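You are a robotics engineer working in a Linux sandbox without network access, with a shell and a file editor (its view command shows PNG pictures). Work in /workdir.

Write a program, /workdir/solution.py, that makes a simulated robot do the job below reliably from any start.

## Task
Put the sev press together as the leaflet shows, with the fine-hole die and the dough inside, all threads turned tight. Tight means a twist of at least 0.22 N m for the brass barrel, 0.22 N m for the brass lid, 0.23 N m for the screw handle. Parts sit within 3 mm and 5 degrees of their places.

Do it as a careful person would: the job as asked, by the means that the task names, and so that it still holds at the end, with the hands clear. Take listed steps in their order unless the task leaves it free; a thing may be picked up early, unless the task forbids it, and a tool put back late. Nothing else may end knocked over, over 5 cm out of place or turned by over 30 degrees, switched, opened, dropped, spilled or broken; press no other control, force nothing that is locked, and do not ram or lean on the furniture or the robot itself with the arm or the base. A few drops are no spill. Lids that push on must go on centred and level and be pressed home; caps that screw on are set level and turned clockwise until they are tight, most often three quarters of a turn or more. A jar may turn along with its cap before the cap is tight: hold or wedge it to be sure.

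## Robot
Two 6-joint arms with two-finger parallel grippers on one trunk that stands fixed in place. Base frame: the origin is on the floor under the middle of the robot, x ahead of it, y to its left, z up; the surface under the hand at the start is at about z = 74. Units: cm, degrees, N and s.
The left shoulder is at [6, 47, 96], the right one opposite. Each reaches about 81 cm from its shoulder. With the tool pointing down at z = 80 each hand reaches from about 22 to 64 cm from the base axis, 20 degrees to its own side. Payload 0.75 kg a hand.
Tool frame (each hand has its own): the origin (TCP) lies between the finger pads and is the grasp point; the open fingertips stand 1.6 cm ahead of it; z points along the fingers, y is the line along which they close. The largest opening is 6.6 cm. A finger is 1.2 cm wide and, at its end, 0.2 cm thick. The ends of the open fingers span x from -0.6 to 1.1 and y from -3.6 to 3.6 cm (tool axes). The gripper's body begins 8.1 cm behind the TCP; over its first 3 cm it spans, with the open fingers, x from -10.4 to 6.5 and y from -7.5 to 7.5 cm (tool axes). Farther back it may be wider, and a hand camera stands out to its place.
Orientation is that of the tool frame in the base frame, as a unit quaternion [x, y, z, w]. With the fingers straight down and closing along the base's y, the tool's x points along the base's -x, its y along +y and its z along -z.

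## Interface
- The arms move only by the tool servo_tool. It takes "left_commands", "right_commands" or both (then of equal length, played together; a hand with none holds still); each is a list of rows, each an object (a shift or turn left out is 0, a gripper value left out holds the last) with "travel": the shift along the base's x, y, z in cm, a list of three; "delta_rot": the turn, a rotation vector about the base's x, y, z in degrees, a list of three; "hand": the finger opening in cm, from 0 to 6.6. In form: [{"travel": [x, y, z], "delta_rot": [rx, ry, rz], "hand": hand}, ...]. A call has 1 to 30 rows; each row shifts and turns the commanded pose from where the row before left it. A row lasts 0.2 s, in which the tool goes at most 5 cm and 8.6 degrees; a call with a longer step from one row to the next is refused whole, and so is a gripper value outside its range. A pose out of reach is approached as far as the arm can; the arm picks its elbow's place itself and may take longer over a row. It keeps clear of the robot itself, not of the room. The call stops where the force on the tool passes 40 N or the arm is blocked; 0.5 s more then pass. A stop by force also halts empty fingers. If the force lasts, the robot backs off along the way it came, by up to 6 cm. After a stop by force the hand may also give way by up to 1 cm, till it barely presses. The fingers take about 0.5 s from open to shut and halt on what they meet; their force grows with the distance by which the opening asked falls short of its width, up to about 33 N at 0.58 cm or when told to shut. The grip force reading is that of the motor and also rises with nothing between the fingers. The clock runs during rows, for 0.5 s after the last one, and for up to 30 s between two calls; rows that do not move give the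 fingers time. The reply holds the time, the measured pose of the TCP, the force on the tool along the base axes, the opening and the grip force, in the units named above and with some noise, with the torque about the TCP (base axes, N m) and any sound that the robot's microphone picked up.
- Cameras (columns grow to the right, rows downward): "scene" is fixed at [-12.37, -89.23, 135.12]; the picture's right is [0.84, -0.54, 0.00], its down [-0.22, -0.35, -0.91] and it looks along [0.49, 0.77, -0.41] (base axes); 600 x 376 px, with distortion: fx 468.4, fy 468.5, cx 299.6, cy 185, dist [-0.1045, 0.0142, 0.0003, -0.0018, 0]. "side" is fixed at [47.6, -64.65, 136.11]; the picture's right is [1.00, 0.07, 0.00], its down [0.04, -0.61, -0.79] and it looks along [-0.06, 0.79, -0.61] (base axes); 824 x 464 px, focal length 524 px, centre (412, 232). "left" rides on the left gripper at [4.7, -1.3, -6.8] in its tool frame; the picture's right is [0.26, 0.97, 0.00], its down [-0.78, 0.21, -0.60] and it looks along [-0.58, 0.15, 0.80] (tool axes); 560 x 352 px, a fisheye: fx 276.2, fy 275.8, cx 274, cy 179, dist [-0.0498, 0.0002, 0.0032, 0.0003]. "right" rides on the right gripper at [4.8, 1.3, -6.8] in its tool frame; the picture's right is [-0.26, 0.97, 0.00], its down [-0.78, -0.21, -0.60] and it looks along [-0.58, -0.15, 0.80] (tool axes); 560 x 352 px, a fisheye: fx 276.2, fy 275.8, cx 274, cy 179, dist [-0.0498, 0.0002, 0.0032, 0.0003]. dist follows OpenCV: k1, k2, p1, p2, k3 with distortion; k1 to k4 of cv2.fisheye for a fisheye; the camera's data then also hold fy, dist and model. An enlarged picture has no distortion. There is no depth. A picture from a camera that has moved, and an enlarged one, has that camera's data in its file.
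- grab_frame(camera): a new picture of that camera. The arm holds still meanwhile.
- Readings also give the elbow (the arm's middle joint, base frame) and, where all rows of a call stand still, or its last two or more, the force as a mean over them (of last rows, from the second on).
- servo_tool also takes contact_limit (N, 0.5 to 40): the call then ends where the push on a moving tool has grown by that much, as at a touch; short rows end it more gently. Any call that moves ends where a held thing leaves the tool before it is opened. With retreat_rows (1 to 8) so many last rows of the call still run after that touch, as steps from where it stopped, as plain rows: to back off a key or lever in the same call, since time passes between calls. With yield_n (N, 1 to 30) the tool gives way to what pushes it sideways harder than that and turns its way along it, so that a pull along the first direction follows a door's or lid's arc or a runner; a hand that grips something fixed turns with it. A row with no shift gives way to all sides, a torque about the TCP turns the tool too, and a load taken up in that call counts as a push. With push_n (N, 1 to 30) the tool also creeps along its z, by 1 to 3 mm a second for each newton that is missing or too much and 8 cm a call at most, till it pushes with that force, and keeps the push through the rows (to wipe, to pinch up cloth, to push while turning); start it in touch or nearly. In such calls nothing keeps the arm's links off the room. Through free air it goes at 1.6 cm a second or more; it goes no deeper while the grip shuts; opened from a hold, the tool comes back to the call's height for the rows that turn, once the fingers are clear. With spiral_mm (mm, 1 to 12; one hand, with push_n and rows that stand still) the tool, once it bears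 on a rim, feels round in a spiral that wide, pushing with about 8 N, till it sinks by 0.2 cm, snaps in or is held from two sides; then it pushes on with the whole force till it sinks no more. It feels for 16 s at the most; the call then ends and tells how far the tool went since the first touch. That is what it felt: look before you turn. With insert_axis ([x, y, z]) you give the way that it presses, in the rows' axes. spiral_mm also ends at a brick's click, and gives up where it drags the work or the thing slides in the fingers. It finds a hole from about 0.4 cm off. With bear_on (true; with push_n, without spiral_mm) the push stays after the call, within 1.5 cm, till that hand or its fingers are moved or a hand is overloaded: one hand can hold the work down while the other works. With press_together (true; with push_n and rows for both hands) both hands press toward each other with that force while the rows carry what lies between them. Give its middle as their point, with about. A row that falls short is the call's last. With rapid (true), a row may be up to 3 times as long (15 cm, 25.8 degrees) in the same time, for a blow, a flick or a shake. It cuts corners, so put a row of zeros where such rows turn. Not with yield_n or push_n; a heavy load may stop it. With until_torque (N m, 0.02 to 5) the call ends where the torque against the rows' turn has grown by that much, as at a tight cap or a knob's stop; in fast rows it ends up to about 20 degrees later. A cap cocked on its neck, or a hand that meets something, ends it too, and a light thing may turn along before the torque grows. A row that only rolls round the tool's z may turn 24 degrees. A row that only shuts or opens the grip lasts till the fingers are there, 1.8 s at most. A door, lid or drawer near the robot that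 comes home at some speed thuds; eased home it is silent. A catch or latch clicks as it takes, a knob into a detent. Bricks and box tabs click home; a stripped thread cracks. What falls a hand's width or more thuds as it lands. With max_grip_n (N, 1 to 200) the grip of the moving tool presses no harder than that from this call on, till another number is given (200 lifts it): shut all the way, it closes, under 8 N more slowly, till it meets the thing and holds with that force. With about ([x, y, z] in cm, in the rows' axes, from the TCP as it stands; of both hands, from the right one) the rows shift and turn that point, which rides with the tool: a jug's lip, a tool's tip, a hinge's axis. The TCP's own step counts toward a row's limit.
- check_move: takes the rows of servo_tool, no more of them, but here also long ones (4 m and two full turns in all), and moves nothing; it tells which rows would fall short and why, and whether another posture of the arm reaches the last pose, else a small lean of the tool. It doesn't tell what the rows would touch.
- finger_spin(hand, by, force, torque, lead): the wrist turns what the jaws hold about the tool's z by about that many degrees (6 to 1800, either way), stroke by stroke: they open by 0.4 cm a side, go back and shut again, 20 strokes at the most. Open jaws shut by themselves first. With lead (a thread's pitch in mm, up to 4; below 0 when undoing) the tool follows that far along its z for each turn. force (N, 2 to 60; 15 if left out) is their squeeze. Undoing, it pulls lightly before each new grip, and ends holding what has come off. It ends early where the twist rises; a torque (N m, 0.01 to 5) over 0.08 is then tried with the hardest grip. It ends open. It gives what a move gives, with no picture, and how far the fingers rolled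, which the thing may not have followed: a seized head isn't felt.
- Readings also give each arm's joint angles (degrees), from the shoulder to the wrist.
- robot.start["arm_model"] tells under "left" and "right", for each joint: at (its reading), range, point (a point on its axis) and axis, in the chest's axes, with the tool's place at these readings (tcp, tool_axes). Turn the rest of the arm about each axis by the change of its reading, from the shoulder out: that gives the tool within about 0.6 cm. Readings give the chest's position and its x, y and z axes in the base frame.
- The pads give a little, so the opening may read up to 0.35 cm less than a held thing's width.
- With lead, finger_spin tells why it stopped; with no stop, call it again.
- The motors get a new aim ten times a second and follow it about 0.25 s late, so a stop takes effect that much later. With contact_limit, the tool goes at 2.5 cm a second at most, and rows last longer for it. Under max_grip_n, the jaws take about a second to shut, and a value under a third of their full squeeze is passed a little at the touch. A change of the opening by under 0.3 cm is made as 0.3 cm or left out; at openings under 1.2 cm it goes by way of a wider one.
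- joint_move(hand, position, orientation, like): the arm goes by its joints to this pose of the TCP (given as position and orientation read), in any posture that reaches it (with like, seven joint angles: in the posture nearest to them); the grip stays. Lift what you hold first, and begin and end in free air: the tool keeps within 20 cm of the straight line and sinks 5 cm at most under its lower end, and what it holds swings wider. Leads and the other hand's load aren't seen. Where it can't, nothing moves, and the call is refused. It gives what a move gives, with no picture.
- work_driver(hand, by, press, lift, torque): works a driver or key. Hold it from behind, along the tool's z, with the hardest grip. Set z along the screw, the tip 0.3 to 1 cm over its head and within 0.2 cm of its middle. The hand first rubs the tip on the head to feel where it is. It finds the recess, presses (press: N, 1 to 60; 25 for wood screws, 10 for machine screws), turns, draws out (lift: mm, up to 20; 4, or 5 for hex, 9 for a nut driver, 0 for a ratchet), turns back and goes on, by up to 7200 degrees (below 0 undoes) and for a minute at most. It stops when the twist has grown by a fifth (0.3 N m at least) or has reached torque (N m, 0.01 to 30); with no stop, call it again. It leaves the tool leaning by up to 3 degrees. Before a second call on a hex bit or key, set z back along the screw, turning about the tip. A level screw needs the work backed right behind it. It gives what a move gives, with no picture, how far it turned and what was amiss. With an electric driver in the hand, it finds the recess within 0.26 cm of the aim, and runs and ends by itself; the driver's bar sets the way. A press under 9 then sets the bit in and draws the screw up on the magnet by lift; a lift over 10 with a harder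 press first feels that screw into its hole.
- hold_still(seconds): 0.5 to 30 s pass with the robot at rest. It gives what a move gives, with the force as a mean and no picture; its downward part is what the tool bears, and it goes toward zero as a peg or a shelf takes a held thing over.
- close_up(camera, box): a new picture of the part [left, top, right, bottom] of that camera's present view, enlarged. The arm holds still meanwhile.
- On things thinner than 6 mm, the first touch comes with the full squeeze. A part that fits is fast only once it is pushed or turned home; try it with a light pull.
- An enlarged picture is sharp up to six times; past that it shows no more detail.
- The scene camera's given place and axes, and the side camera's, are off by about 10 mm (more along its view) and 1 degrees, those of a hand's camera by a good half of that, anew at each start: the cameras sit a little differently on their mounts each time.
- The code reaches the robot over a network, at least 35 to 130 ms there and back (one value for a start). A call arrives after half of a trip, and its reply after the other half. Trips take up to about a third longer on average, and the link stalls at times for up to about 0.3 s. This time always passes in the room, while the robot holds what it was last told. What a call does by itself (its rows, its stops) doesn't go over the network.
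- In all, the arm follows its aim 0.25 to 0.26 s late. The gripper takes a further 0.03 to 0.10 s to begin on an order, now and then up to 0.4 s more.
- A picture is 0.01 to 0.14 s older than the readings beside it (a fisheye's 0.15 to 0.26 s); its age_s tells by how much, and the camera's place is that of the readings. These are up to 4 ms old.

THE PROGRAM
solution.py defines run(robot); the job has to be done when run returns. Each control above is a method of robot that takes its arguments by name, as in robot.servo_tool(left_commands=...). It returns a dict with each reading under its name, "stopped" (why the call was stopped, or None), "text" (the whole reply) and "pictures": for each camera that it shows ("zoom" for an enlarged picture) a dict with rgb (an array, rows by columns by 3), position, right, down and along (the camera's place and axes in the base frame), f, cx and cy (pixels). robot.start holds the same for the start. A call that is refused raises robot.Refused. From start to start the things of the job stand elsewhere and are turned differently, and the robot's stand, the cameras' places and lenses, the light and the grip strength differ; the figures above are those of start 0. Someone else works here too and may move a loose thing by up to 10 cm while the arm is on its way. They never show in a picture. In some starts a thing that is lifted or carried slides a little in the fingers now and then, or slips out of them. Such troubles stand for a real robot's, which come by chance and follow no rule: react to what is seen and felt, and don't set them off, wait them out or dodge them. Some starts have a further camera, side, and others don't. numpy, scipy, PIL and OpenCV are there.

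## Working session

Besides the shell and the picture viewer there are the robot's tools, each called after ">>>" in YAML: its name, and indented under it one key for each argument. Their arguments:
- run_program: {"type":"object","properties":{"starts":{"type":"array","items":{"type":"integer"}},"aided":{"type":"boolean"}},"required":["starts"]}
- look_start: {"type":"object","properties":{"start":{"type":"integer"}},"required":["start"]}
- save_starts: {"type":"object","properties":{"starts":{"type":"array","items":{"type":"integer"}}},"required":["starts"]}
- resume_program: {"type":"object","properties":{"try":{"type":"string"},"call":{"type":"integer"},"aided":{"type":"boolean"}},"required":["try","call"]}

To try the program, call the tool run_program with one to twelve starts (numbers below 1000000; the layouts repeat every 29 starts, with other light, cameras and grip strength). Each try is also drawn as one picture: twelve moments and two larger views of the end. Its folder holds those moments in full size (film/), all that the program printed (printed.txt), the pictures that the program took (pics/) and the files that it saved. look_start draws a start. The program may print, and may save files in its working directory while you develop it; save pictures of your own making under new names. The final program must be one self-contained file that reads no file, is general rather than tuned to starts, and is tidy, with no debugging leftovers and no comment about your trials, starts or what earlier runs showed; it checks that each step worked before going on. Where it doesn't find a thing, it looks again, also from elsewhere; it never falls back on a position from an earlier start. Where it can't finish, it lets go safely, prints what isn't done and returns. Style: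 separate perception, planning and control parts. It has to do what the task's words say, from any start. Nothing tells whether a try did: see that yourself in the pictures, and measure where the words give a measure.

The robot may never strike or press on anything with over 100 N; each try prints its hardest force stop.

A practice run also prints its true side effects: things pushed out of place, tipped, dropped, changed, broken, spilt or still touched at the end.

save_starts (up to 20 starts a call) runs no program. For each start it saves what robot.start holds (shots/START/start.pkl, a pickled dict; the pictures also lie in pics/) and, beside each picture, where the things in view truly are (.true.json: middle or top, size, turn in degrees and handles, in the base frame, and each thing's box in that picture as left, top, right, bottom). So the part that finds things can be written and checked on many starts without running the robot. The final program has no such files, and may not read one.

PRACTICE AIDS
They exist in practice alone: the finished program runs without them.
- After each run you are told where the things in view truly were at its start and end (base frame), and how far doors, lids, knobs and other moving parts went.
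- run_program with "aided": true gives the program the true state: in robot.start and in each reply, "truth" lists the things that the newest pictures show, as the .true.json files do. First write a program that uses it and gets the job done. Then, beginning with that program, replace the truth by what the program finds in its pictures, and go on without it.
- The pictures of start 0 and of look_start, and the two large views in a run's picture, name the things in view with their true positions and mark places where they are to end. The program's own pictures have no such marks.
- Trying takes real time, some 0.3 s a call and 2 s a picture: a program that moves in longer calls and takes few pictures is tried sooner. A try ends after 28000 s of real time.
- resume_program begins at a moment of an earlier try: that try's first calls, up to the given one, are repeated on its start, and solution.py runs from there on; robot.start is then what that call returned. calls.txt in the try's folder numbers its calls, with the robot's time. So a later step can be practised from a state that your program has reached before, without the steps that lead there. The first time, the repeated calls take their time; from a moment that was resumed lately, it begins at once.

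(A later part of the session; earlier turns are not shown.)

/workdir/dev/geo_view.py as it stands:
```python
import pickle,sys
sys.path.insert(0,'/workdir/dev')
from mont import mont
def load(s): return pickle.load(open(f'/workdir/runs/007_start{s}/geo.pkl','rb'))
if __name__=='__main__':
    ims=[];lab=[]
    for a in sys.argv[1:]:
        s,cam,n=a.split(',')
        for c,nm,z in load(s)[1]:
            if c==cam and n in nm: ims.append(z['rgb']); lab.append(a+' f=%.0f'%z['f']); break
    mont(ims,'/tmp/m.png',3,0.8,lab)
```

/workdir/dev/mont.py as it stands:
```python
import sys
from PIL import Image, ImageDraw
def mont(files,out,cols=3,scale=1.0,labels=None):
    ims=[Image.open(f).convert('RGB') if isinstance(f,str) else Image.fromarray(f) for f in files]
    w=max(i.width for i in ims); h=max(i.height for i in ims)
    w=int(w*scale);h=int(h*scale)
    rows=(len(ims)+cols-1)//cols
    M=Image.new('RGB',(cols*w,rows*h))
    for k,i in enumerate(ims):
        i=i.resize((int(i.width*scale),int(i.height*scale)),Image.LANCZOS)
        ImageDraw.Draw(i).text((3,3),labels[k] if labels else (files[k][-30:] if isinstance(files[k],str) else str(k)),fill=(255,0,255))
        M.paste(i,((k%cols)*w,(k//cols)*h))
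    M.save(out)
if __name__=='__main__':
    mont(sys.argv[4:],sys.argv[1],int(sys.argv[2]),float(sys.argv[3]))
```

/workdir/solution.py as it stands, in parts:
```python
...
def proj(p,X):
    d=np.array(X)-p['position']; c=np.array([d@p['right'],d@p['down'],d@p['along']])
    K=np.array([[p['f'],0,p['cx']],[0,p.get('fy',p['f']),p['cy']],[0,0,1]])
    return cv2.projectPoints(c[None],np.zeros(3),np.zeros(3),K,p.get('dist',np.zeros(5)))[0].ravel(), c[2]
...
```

View /tmp/m.png

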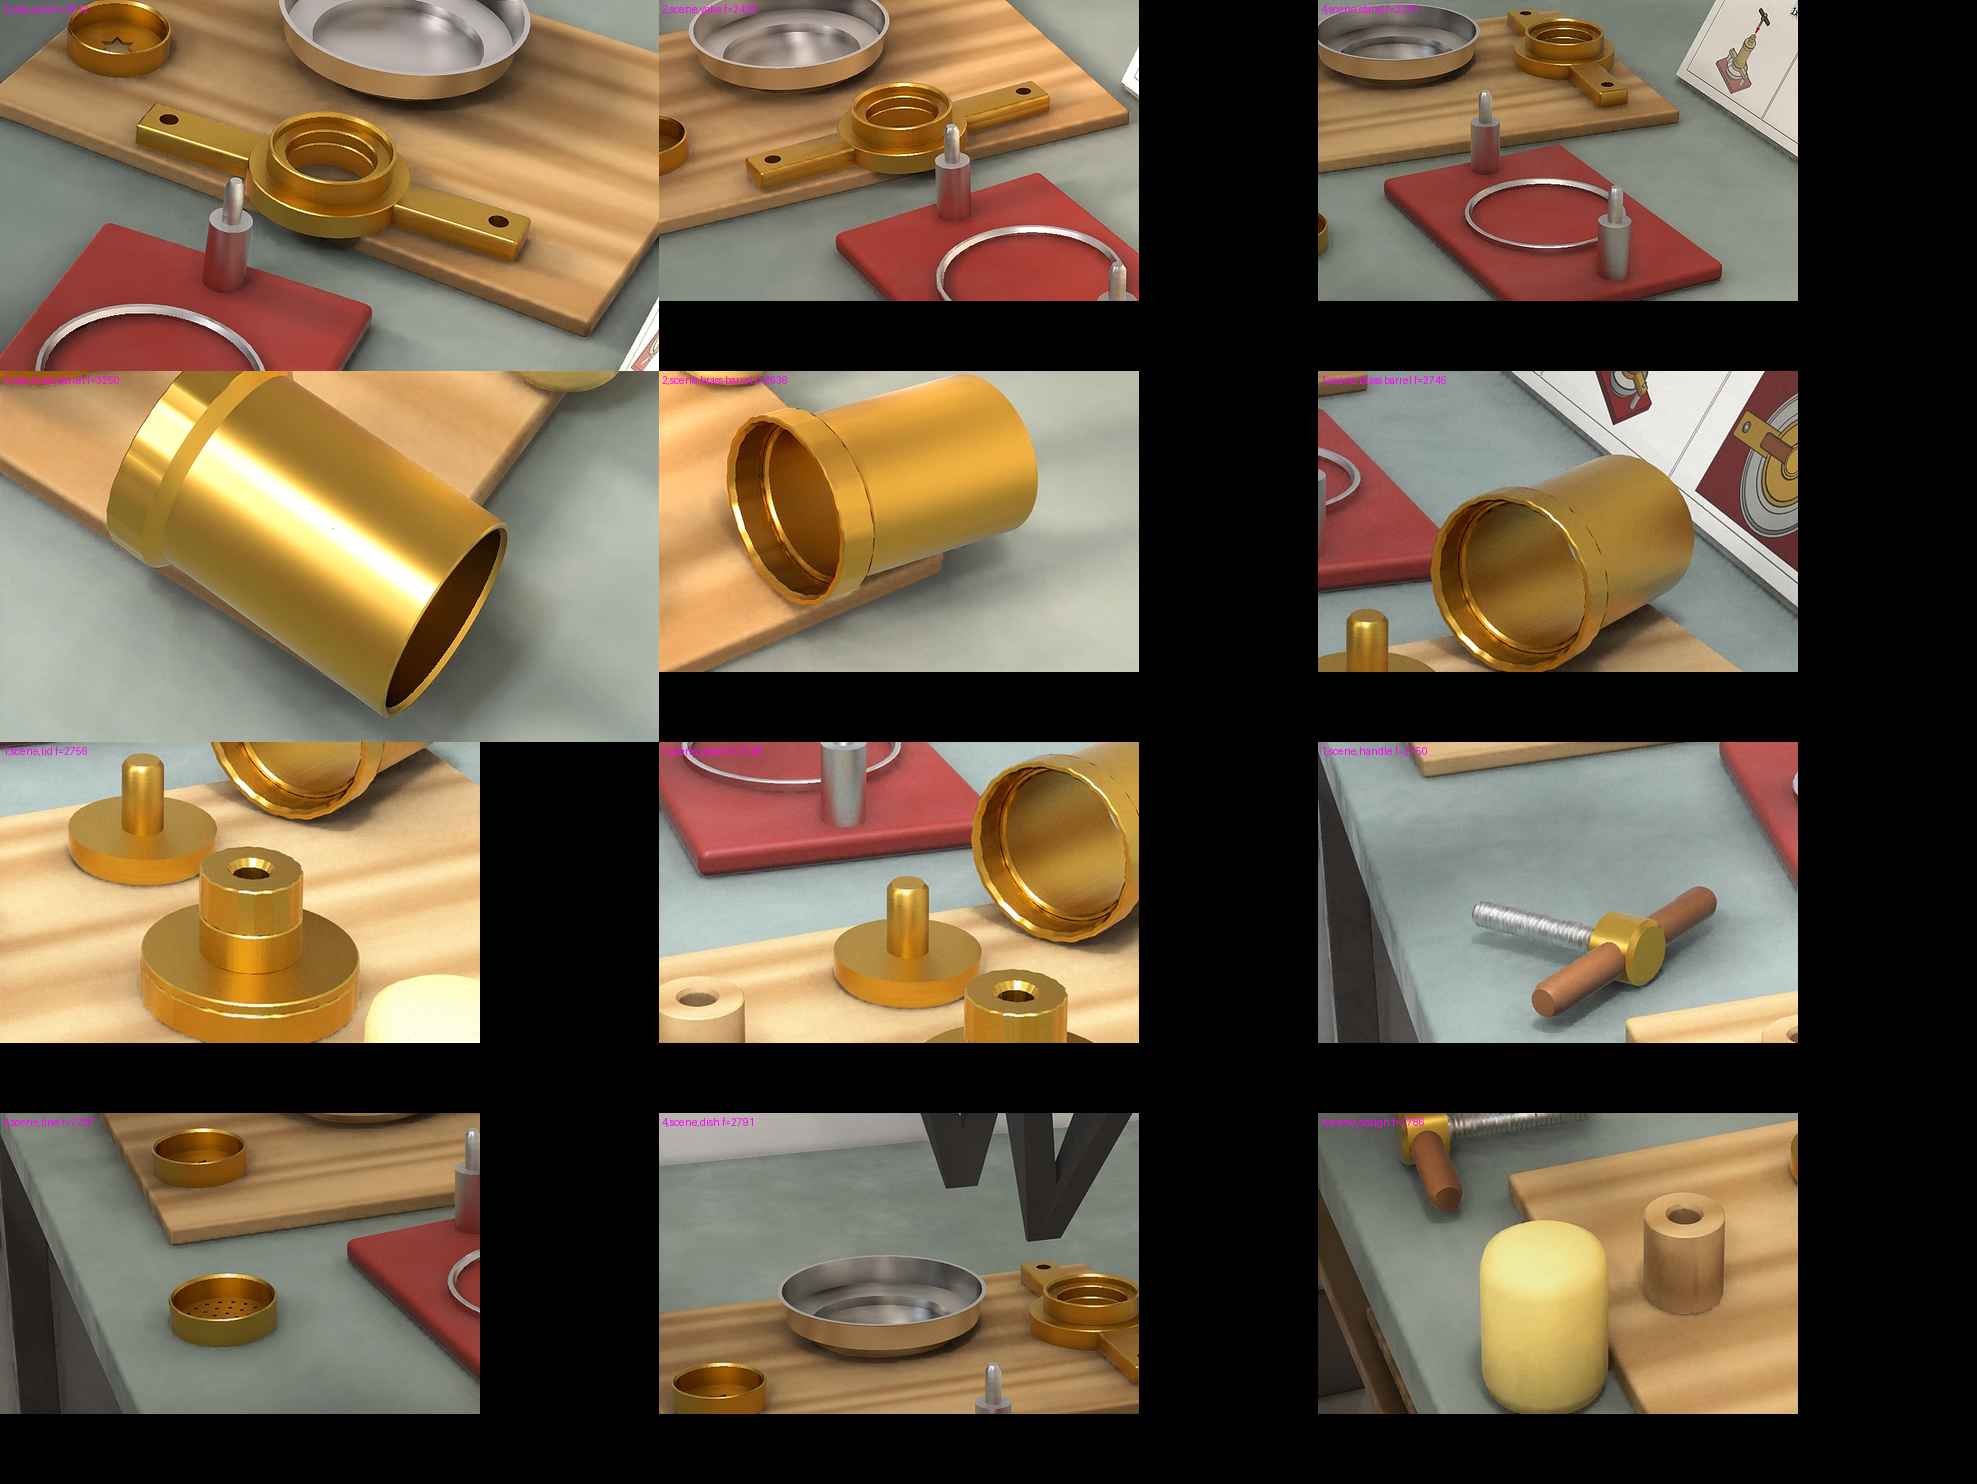

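```bash
cd /workdir; mkdir -p src; cat > src/a_geometry.py <<'E'
import math

import cv2
import numpy as np
from scipy.spatial.transform import Rotation

# ======================================================================================
# Geometry: poses are 4 x 4 matrices, lengths are in cm and angles in degrees.
# ======================================================================================

X, Y, Z = np.eye(3)


def unit(v):
    v = np.asarray(v, float)
    return v / np.maximum(np.linalg.norm(v, axis=-1, keepdims=True), 1e-12)


def norm(v):
    return float(np.linalg.norm(v))


def turn(vector):
    """The rotation matrix of a rotation vector."""
    return cv2.Rodrigues(np.radians(np.asarray(vector, float)))[0]


def turn_vector(matrix):
    return Rotation.from_matrix(matrix[:3, :3]).as_rotvec(degrees=True)


def pose(place=(0, 0, 0), axes=None):
    result = np.eye(4)
    result[:3, 3] = place
    if axes is not None:
        result[:3, :3] = axes
    return result


def upright(place, yaw=0.0):
    return pose(place, turn(yaw * Z))


def inverse(p):
    return pose(-p[:3, :3].T @ p[:3, 3], p[:3, :3].T)


def carry(p, points):
    """Points of the frame p, given in p's parent frame."""
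    return np.asarray(points, float) @ p[:3, :3].T + p[:3, 3]


def shifted(p, shift):
    return pose(p[:3, 3] + shift, p[:3, :3])


def turned(p, vector, about):
    """The pose p after a turn about a point."""
    r = turn(vector)
    return pose(about + r @ (p[:3, 3] - about), r @ p[:3, :3])


def angle(a, b):
    return math.degrees(math.atan2(norm(np.cross(a, b)), float(np.dot(a, b))))


def swing(a, b):
    """The shortest rotation vector that takes direction a to direction b."""
    axis = np.cross(a, b)
    if norm(axis) < 1e-9:
        axis = np.cross(a, X if abs(a[0]) < 0.9 else Y)
    return unit(axis) * angle(a, b)


def bearing(v):
    return math.degrees(math.atan2(v[1], v[0]))


def heading(degrees):
    return np.array([math.cos(math.radians(degrees)), math.sin(math.radians(degrees)), 0.0])


def wrap(degrees, period=360.0):
    return (degrees + period / 2) % period - period / 2


class Lathe:
    """A solid of revolution about the z of its frame. A corner of the profile is
    (radius, height); the rims are the indices of the corners that show as an edge."""

    def __init__(self, profile, rims, frame=None, stuff='brass'):
        self.profile = np.array(profile, float)
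        self.rims = rims
        self.frame = np.eye(4) if frame is None else frame
        self.stuff = stuff

    def edges(self, eye, step):
        """Points and tangents of the rims and of the outline as seen from the eye."""
        eye = carry(inverse(self.frame), eye)
        points, tangents = [], []
        for r, z in self.profile[list(self.rims)]:
            a = np.linspace(0, 2 * np.pi, max(12, int(2 * np.pi * r / step)), endpoint=False)
            points.append(np.c_[r * np.cos(a), r * np.sin(a), np.full(len(a), z)])
            tangents.append(np.c_[-np.sin(a), np.cos(a), np.zeros(len(a))])
        reach, toward = math.hypot(eye[0], eye[1]) + 1e-9, math.atan2(eye[1], eye[0])
        for (r0, z0), (r1, z1) in zip(self.profile[:-1], self.profile[1:]):
            if z1 - z0 < 0.3:
                continue
            cosine = (r0 + (r1 - r0) / (z1 - z0) * (eye[2] - z0)) / reach
            if abs(cosine) >= 1:
                continue
            count = max(2, int((z1 - z0) / step))
            share = ((np.arange(count) + 0.5) / count)[:, None]
            for a in (toward + math.acos(cosine), toward - math.acos(cosine)):
                start = np.array([r0 * math.cos(a), r0 * math.sin(a), z0])
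                end = np.array([r1 * math.cos(a), r1 * math.sin(a), z1])
                points.append(start + share * (end - start))
                tangents.append(np.tile(unit(end - start), (count, 1)))
        if not points:
            return np.zeros((0, 3)), np.zeros((0, 3))
        return carry(self.frame, np.vstack(points)), np.vstack(tangents) @ self.frame[:3, :3].T

    def hit(self, eye, rays):
        """The multiple of each ray at which it first meets the solid (inf if never)."""
        o = carry(inverse(self.frame), eye)
        d = rays @ self.frame[:3, :3]
        dz = np.where(np.abs(d[:, 2]) < 1e-9, 1e-9, d[:, 2])
        flat, mixed = d[:, 0] ** 2 + d[:, 1] ** 2, o[0] * d[:, 0] + o[1] * d[:, 1]
        base = o[0] ** 2 + o[1] ** 2
        best = np.full(len(d), np.inf)
        for (r0, z0), (r1, z1) in zip(self.profile[:-1], self.profile[1:]):
            if abs(z1 - z0) < 1e-6:
                t = (z0 - o[2]) / dz
                r2 = base + 2 * t * mixed + t * t * flat
                on = (t > 0) & (r2 >= min(r0, r1) ** 2) & (r2 <= max(r0, r1) ** 2)
                best = np.where(on, np.minimum(best, t), best)
                continue
            slope = (r1 - r0) / (z1 - z0)
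            at_eye = r0 + slope * (o[2] - z0)
            a = flat - (slope * dz) ** 2
            a = np.where(np.abs(a) < 1e-12, 1e-12, a)
            b = mixed - at_eye * slope * dz
            square = b * b - a * (base - at_eye ** 2)
            root = np.sqrt(np.maximum(square, 0))
            for t in ((-b - root) / a, (-b + root) / a):
                z = o[2] + t * dz
                on = (square > 0) & (t > 0) & (z >= min(z0, z1)) & (z <= max(z0, z1))
                best = np.where(on, np.minimum(best, t), best)
        return best


class Block:
    """A box between two corners."""

    def __init__(self, low, high, stuff='brass'):
        self.low, self.high = np.array(low, float), np.array(high, float)
        self.stuff = stuff

    def edges(self, eye, step):
        points, tangents = [], []
        for k in range(3):
            i, j = (k + 1) % 3, (k + 2) % 3
            count = max(2, int((self.high[k] - self.low[k]) / step))
            for a in (self.low[i], self.high[i]):
                for b in (self.low[j], self.high[j]):
                    line = np.zeros((count, 3))
                    line[:, i], line[:, j] = a, b
                    line[:, k] = self.low[k] + (np.arange(count) + 0.5) / count * (self.high[k] - self.low[k])
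                    points.append(line)
                    tangents.append(np.tile(np.eye(3)[k], (count, 1)))
        return np.vstack(points), np.vstack(tangents)

    def hit(self, eye, rays):
        d = np.where(np.abs(rays) < 1e-9, 1e-9, rays)
        a, b = (self.low - eye) / d, (self.high - eye) / d
        enter, leave = np.minimum(a, b).max(1), np.maximum(a, b).min(1)
        return np.where((enter < leave) & (enter > 0), enter, np.inf)


class Shape:
    """A rigid thing made of solids."""

    def __init__(self, *solids):
        self.solids = solids

    def hit(self, eye, rays):
        return np.min([solid.hit(eye, rays) for solid in self.solids], axis=0)

    def hides(self, eye, points, margin=0.15):
        rays = points - eye
        return (1 - self.hit(eye, rays)) * np.linalg.norm(rays, axis=1) > margin

    def edges(self, eye, step):
        """Points and tangents of the edges that can be seen from the eye."""
        found = [solid.edges(eye, step) for solid in self.solids]
        points, tangents = np.vstack([f[0] for f in found]), np.vstack([f[1] for f in found])
        seen = ~self.hides(eye, points)
        return points[seen], tangents[seen]
E
cat > dev/geofit.py <<'E'
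import sys,pickle,json
sys.path.insert(0,'/workdir/dev'); sys.path.insert(0,'/workdir/src')
from a_geometry import *
from geo_view import load
from scipy.optimize import least_squares
from scipy.ndimage import map_coordinates
from mont import mont
def campose(p):
    R=np.array([p['right'],p['down'],p['along']]).T
    u,_,vt=np.linalg.svd(R); return pose(p['position'],u@vt)
def proj(p,P): return np.c_[p['f']*P[:,0]/P[:,2]+p['cx'],p['f']*P[:,1]/P[:,2]+p['cy']]
D=dict(
 stand=dict(L=9.5,W=6.25,H=1.0,ro=4.6,ri=4.25,rh=1.4,px=7.6,pr=0.9,ph=4.6,nr=0.4),
 dish=dict(R=5.9,H=2.7,z1=1.3,r1=5.7,r2=4.2,z2=0.6,t=0.2,ri=4.0),
 yoke=dict(R=3.6,h=1.2,rb=2.75,H=2.4,r1=2.55,z1=1.8,r2=2.0,L=8.95,w=1.1,ah=1.0,px=7.6,hr=0.45),
 die=dict(R=2.5,H=1.4,ri=2.33,fz=0.2),
 dough=dict(R=2.1,H=5.6,c=0.6),
 piston=dict(R=2.5,h=0.8,r=0.7,H=3.4),
 barrel=dict(R=3.2,h=1.2,r=2.8,H=8.6,ri=2.6,rc=2.9),
 lid=dict(R=3.2,h=1.4,r=1.5,H=4.0,hr=0.7,zk=2.5,zg=0.95),
 handle=dict(H=7.8,hr=1.2,hz=5.8,sr=0.5,bl=5.0,br=0.7,bz=6.8),
 dboard=dict(L=11,W=15,H=1.0),
 bboard=dict(L=9.5,W=13,H=1.0,sx=0.0,sy=-9.0,sr=1.5,sh=4.2,hr=0.7))
def make(n,d):
    g=type('o',(),d)
    if n=='stand':
        return Shape(Block((-g.L,-g.W,0),(g.L,g.W,g.H)),Lathe([(g.ro,g.H),(g.ro,g.rh),(g.ri,g.rh),(g.ri,g.H)],[1]),
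          *[Lathe([(g.pr,g.H),(g.pr,g.ph),(g.nr,g.ph),(g.nr,6.1),(0.2,6.4),(0,6.4)],[0,1],pose((s*g.px,0,0))) for s in(-1,1)])
    if n=='dish':
        return Shape(Lathe([(0,0),(g.r2,0),(g.r2,g.z2),(g.r1,g.z1),(g.R,g.H),(g.R-g.t,g.H),(g.r1-g.t,g.z1+.1),(g.ri,g.z2+.1),(g.ri,.15),(0,.15)],[3,4,5,7]))
    if n=='yoke':
        return Shape(Lathe([(g.r2,0),(g.R,0),(g.R,g.h),(g.rb,g.h),(g.rb,g.H),(g.r1,g.H),(g.r1,g.z1),(g.r2,g.z1),(g.r2,0)],[0,1,2,3,4,5,6,7]),
          Block((3.3,-g.w,0),(g.L,g.w,g.ah)),Block((-g.L,-g.w,0),(-3.3,g.w,g.ah)),
          *[Lathe([(g.hr,g.ah),(g.hr+.01,g.ah)],[0],pose((s*g.px,0,0))) for s in(-1,1)])
    if n=='die':
        return Shape(Lathe([(0,0),(g.R,0),(g.R,g.H),(g.ri,g.H),(g.ri,g.fz),(0,g.fz)],[1,2,3,4]))
    if n=='dough':
        c=g.c
        return Shape(Lathe([(0,0),(g.R-c,0),(g.R-.3*c,.3*c),(g.R,c),(g.R,g.H-c),(g.R-.3*c,g.H-.3*c),(g.R-c,g.H),(0,g.H)],[2,5]))
    if n=='piston':
        return Shape(Lathe([(0,0),(g.R,0),(g.R,g.h),(g.r,g.h),(g.r,g.H-.2),(g.r-.2,g.H),(0,g.H)],[1,2,3,5]))
    if n=='barrel':
        return Shape(Lathe([(g.rc,0),(g.R,0),(g.R,g.h),(g.r,g.h),(g.r,g.H),(g.ri,g.H),(g.ri,g.h),(g.rc,g.h-.2),(g.rc,0)],[0,1,2,3,4,5]))
    if n=='lid':
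        return Shape(Lathe([(0,0),(g.R,0),(g.R,g.zg),(g.R,g.h),(g.r,g.h),(g.r,g.zk),(g.r,g.H),(g.hr,g.H),(g.hr-.2,g.H-.2),(g.hr-.2,g.h)],[1,2,3,4,5,6,7]))
    if n=='handle':
        return Shape(Lathe([(0,0),(g.sr,0),(g.sr,g.hz),(g.hr,g.hz),(g.hr,g.H),(0,g.H)],[1,3,4]),
          Lathe([(0,-g.bl),(g.br-.2,-g.bl),(g.br,-g.bl+.25),(g.br,g.bl-.25),(g.br-.2,g.bl),(0,g.bl)],[1,4],pose((0,0,g.bz),turn(90*Y))))
    if n=='dboard': return Shape(Block((-g.L,-g.W,0),(g.L,g.W,g.H)))
    if n=='bboard': return Shape(Block((-g.L,-g.W,0),(g.L,g.W,g.H)),Lathe([(g.sr,g.H),(g.sr,g.sh),(g.hr,g.sh),(g.hr,g.H)],[0,1,2],pose((g.sx,g.sy,0))))
NAMES={'press stand':'stand','catch dish':'dish','brass yoke':'yoke','fine-hole die':'die','star die':'die','dough roll':'dough','brass piston':'piston','brass barrel':'barrel','brass lid':'lid','screw handle':'handle','die board':'dboard','barrel board':'bboard'}
def tpose(t,az=None):
    R=turn(t['yaw']*Z)
    return pose(np.array(t['centre'])-R[:,2]*t['size'][2]/2,R)
def draw(p,C,items,scale=1):
    im=p['rgb'].copy()
    if scale!=1: im=cv2.resize(im,None,fx=scale,fy=scale,interpolation=cv2.INTER_CUBIC)
    for sh,T in items:
        M=inverse(C)@T; pts,_=sh.edges(inverse(M)[:3,3],0.25)
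        for u,v in proj(p,carry(M,pts)):
            if abs(u)<5000 and abs(v)<5000: cv2.circle(im,(int(((u+.5)*scale-.5)*16),int(((v+.5)*scale-.5)*16)),12,(0,0,255),-1,cv2.LINE_AA,4)
    return im
if __name__=='__main__':
    ims=[]
    for s in (2,4,1):
        st,out=load(s)
        for cam in('side','scene'):
            z=[z for c,n,z in out if c==cam and n=='barrel board'][0]
            ims.append(draw(z,campose(z),[(make(NAMES[t['name']],D[NAMES[t['name']]]),tpose(t)) for t in st['truth'] if t['name'] in NAMES and t['tilt']==0]))
    mont(ims,'/tmp/m.png',3,0.8)
E
python3 dev/geofit.py
```

```text
(no output)
```

View /tmp/m.png

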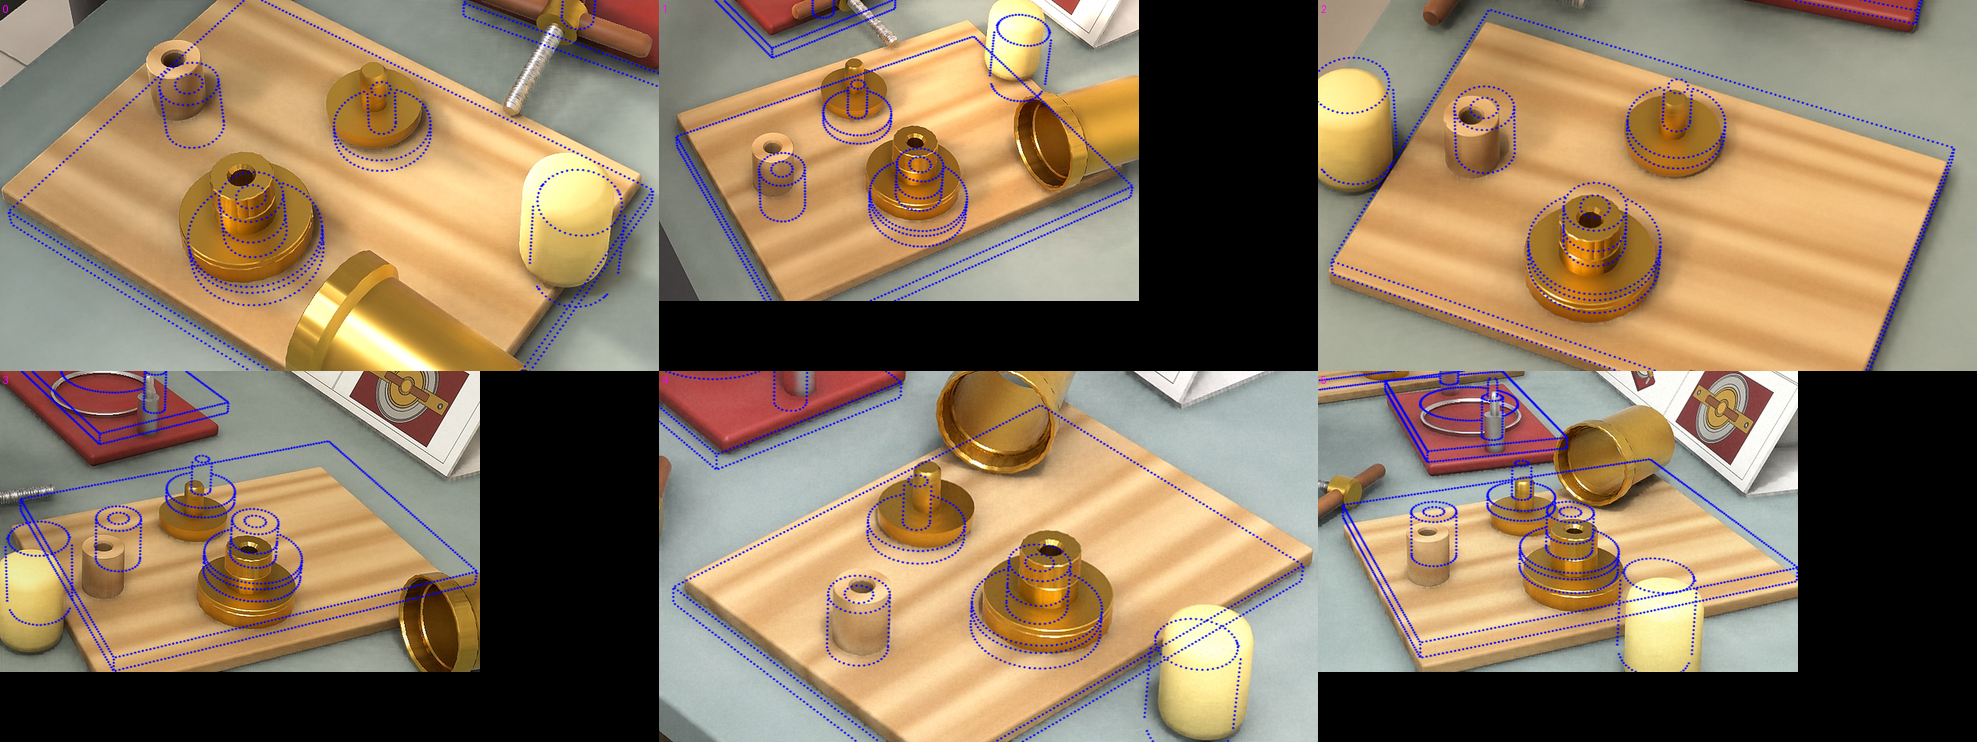

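```bash
cd /workdir; cat > dev/geofit2.py <<'E'
from geofit import *
def grads(rgb,s):
    f=cv2.GaussianBlur(np.sqrt(rgb.astype(np.float32)),(0,0),s)
    return cv2.Sobel(f,cv2.CV_32F,1,0,ksize=3)/8,cv2.Sobel(f,cv2.CV_32F,0,1,ksize=3)/8
def samp(im,uv):
    sh=uv.shape[:-1]; uv=uv.reshape(-1,2).astype(np.float32); n=len(uv); pad=(-n)%1000
    uv=np.vstack([uv,np.zeros((pad,2),np.float32)]).reshape(-1,1000,2)
    return cv2.remap(im,uv,None,cv2.INTER_LINEAR).reshape(n+pad,-1)[:n].reshape(*sh,-1)
def pn(p,M,sh,step=0.15):
    pts,tan=sh.edges(inverse(M)[:3,3],step)
    a=proj(p,carry(M,pts)); b=proj(p,carry(M,pts+0.01*tan)); t=unit(b-a)
    return a,np.c_[-t[:,1],t[:,0]]
def sc(G,uv,n,cap):
    g=np.linalg.norm(samp(G[0],uv)*n[...,0:1]+samp(G[1],uv)*n[...,1:2],axis=-1)
    return (g/(g+cap)).mean(-1)
def align(o,sh,rng,step,G):
    uv,n=pn(o['p'],o['M'],sh,0.3)
    g=np.arange(-rng,rng+.01,step); S=np.array(np.meshgrid(g,g)).reshape(2,-1).T
    s=sc(G,uv[None]+S[:,None],n[None],0.3); k=s.argmax()
    return s[k],shifted(o['M'],np.r_[S[k]*o['M'][2,3]/o['p']['f'],0])
def polish(o,sh,rot,d=1.0):
    f=lambda M: sc(o['G'],*pn(o['p'],M,sh),0.3)
    best=f(o['M'])
    for it in range(2):
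      for k in range(6 if rot else 3):
        if k==2 and not o['big']: continue
        for sg in (1,-1):
          while True:
            M=shifted(o['M'],sg*d*(0.02*np.eye(3)[k] if k<2 else 0.003*o['M'][:3,3])) if k<3 else turned(o['M'],sg*d*0.3*np.eye(3)[k-3],carry(o['M'],[0,0,2]))
            s=f(M)
            if s>best: best=s;o['M']=M
            else: break
FIX=dict(stand='L W',dish='R H',yoke='R H L',die='R H',dough='R H',piston='R H',barrel='R H',lid='R H',handle='H hr bl',dboard='L W H',bboard='L W H sh')
for nm in sys.argv[1:]:
    obs=[];d=dict(D[nm]);sh=make(nm,d)
    for s in (2,4,1):
        st,out=load(s)
        for c,n,z in out:
            if NAMES.get(n)!=nm: continue
            t=[t for t in st['truth'] if t['name']==n][0]
            o=dict(p=z,G=grads(z['rgb'],1.0),big=nm in('stand','yoke','bboard','dboard','dish','barrel','handle')); G3=grads(z['rgb'],2.5); C=inverse(campose(z))
            if t['tilt']==0:
                o['M']=C@tpose(t); _,o['M']=align(o,sh,90,3,G3)
            else:
                c_=[]
                for az in (range(0,360,6)):
                    R=turn(az*Z)@turn(t['tilt']*Y)@turn(90*Z)
                    o['M']=C@pose(np.array(t['centre'])-R[:,2]*t['size'][2]/2,R); c_.append(align(o,sh,84,4,G3)+(az,))
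                b=max(c_,key=lambda x:x[0]);o['M']=b[1]; print(s,c,'az',b[2],'yaw',t['yaw'])
            G=o['G'];o['G']=G3;polish(o,sh,o['big'],3);o['G']=G
            _,o['M']=align(o,sh,4,0.5,o['G']); obs.append(o)
    for it in range(4):
        for k in d:
            if k in FIX[nm].split(): continue
            vs=d[k]+np.arange(-8,9)*(0.05 if it<2 else 0.015)
            ss=[np.mean([sc(o['G'],*pn(o['p'],o['M'],make(nm,{**d,k:v})),0.3) for o in obs]) if v>0.05 or k in('sx','sy') else 0 for v in vs]
            d[k]=round(float(vs[np.argmax(ss)]),3)
        sh=make(nm,d)
        for o in obs: polish(o,sh,o['big'])
    print(nm,d)
    ims=[]
    for o in sorted(obs,key=lambda o:-o['p']['f']/o['M'][2,3])[:3]:
        im=draw(o['p'],np.eye(4),[(sh,o['M'])],2); uv,_=pn(o['p'],o['M'],sh); lo=np.maximum(uv.min(0)*2-12,0).astype(int); hi=(uv.max(0)*2+12).astype(int)
        im=im[lo[1]:hi[1],lo[0]:hi[0]]; k=min(600/im.shape[1],420/im.shape[0]); ims.append(cv2.resize(im,None,fx=k,fy=k,interpolation=cv2.INTER_AREA))
    mont(ims,f'/tmp/g_{nm}.png',3,1)
E
cd dev; (python3 geofit2.py stand dish die piston bboard &  python3 geofit2.py yoke lid dough barrel handle; wait); python3 mont.py /tmp/m.png 1 1 /tmp/g_{stand,dish,yoke,die}.png;  python3 mont.py /tmp/m2.png 1 1 /tmp/g_{piston,lid,barrel,handle}.png
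```

```text
stand {'L': 9.5, 'W': 6.25, 'H': 1.0, 'ro': 4.35, 'ri': 3.21, 'rh': 1.4, 'px': 7.745, 'pr': 0.9, 'ph': 4.45, 'nr': 0.4}
dish {'R': 5.9, 'H': 2.7, 'z1': 1.17, 'r1': 5.52, 'r2': 4.78, 'z2': 0.735, 't': 0.2, 'ri': 4.1}
die {'R': 2.5, 'H': 1.4, 'ri': 2.345, 'fz': 0.17}
piston {'R': 2.5, 'h': 0.8, 'r': 0.685, 'H': 3.4}
bboard {'L': 9.5, 'W': 13, 'H': 1.0, 'sx': 0.285, 'sy': -9.4, 'sr': 1.085, 'sh': 4.2, 'hr': 0.3}
yoke {'R': 3.6, 'h': 1.2, 'rb': 2.7, 'H': 2.4, 'r1': 2.55, 'z1': 1.85, 'r2': 2.0, 'L': 8.95, 'w': 1.07, 'ah': 1.015, 'px': 7.765, 'hr': 0.43}
lid {'R': 3.2, 'h': 1.335, 'r': 1.465, 'H': 4.0, 'hr': 0.685, 'zk': 2.495, 'zg': 1.335}
dough {'R': 2.1, 'H': 5.6, 'c': 0.585}
2 side az 0 yaw -2.0
2 scene az 354 yaw -2.0
4 side az 0 yaw -73.0
4 scene az 354 yaw -73.0
1 side az 30 yaw 31.0
1 scene az 30 yaw 31.0
barrel {'R': 3.2, 'h': 1.2, 'r': 2.565, 'H': 8.6, 'ri': 2.735, 'rc': 2.9}
2 side az 96 yaw -173.0
2 scene az 96 yaw -173.0
4 side az 174 yaw -94.0
4 scene az 174 yaw -94.0
1 side az 312 yaw 41.0
1 scene az 312 yaw 41.0
handle {'H': 7.8, 'hr': 1.2, 'hz': 5.9, 'sr': 0.485, 'bl': 5.0, 'br': 0.665, 'bz': 6.8}
```

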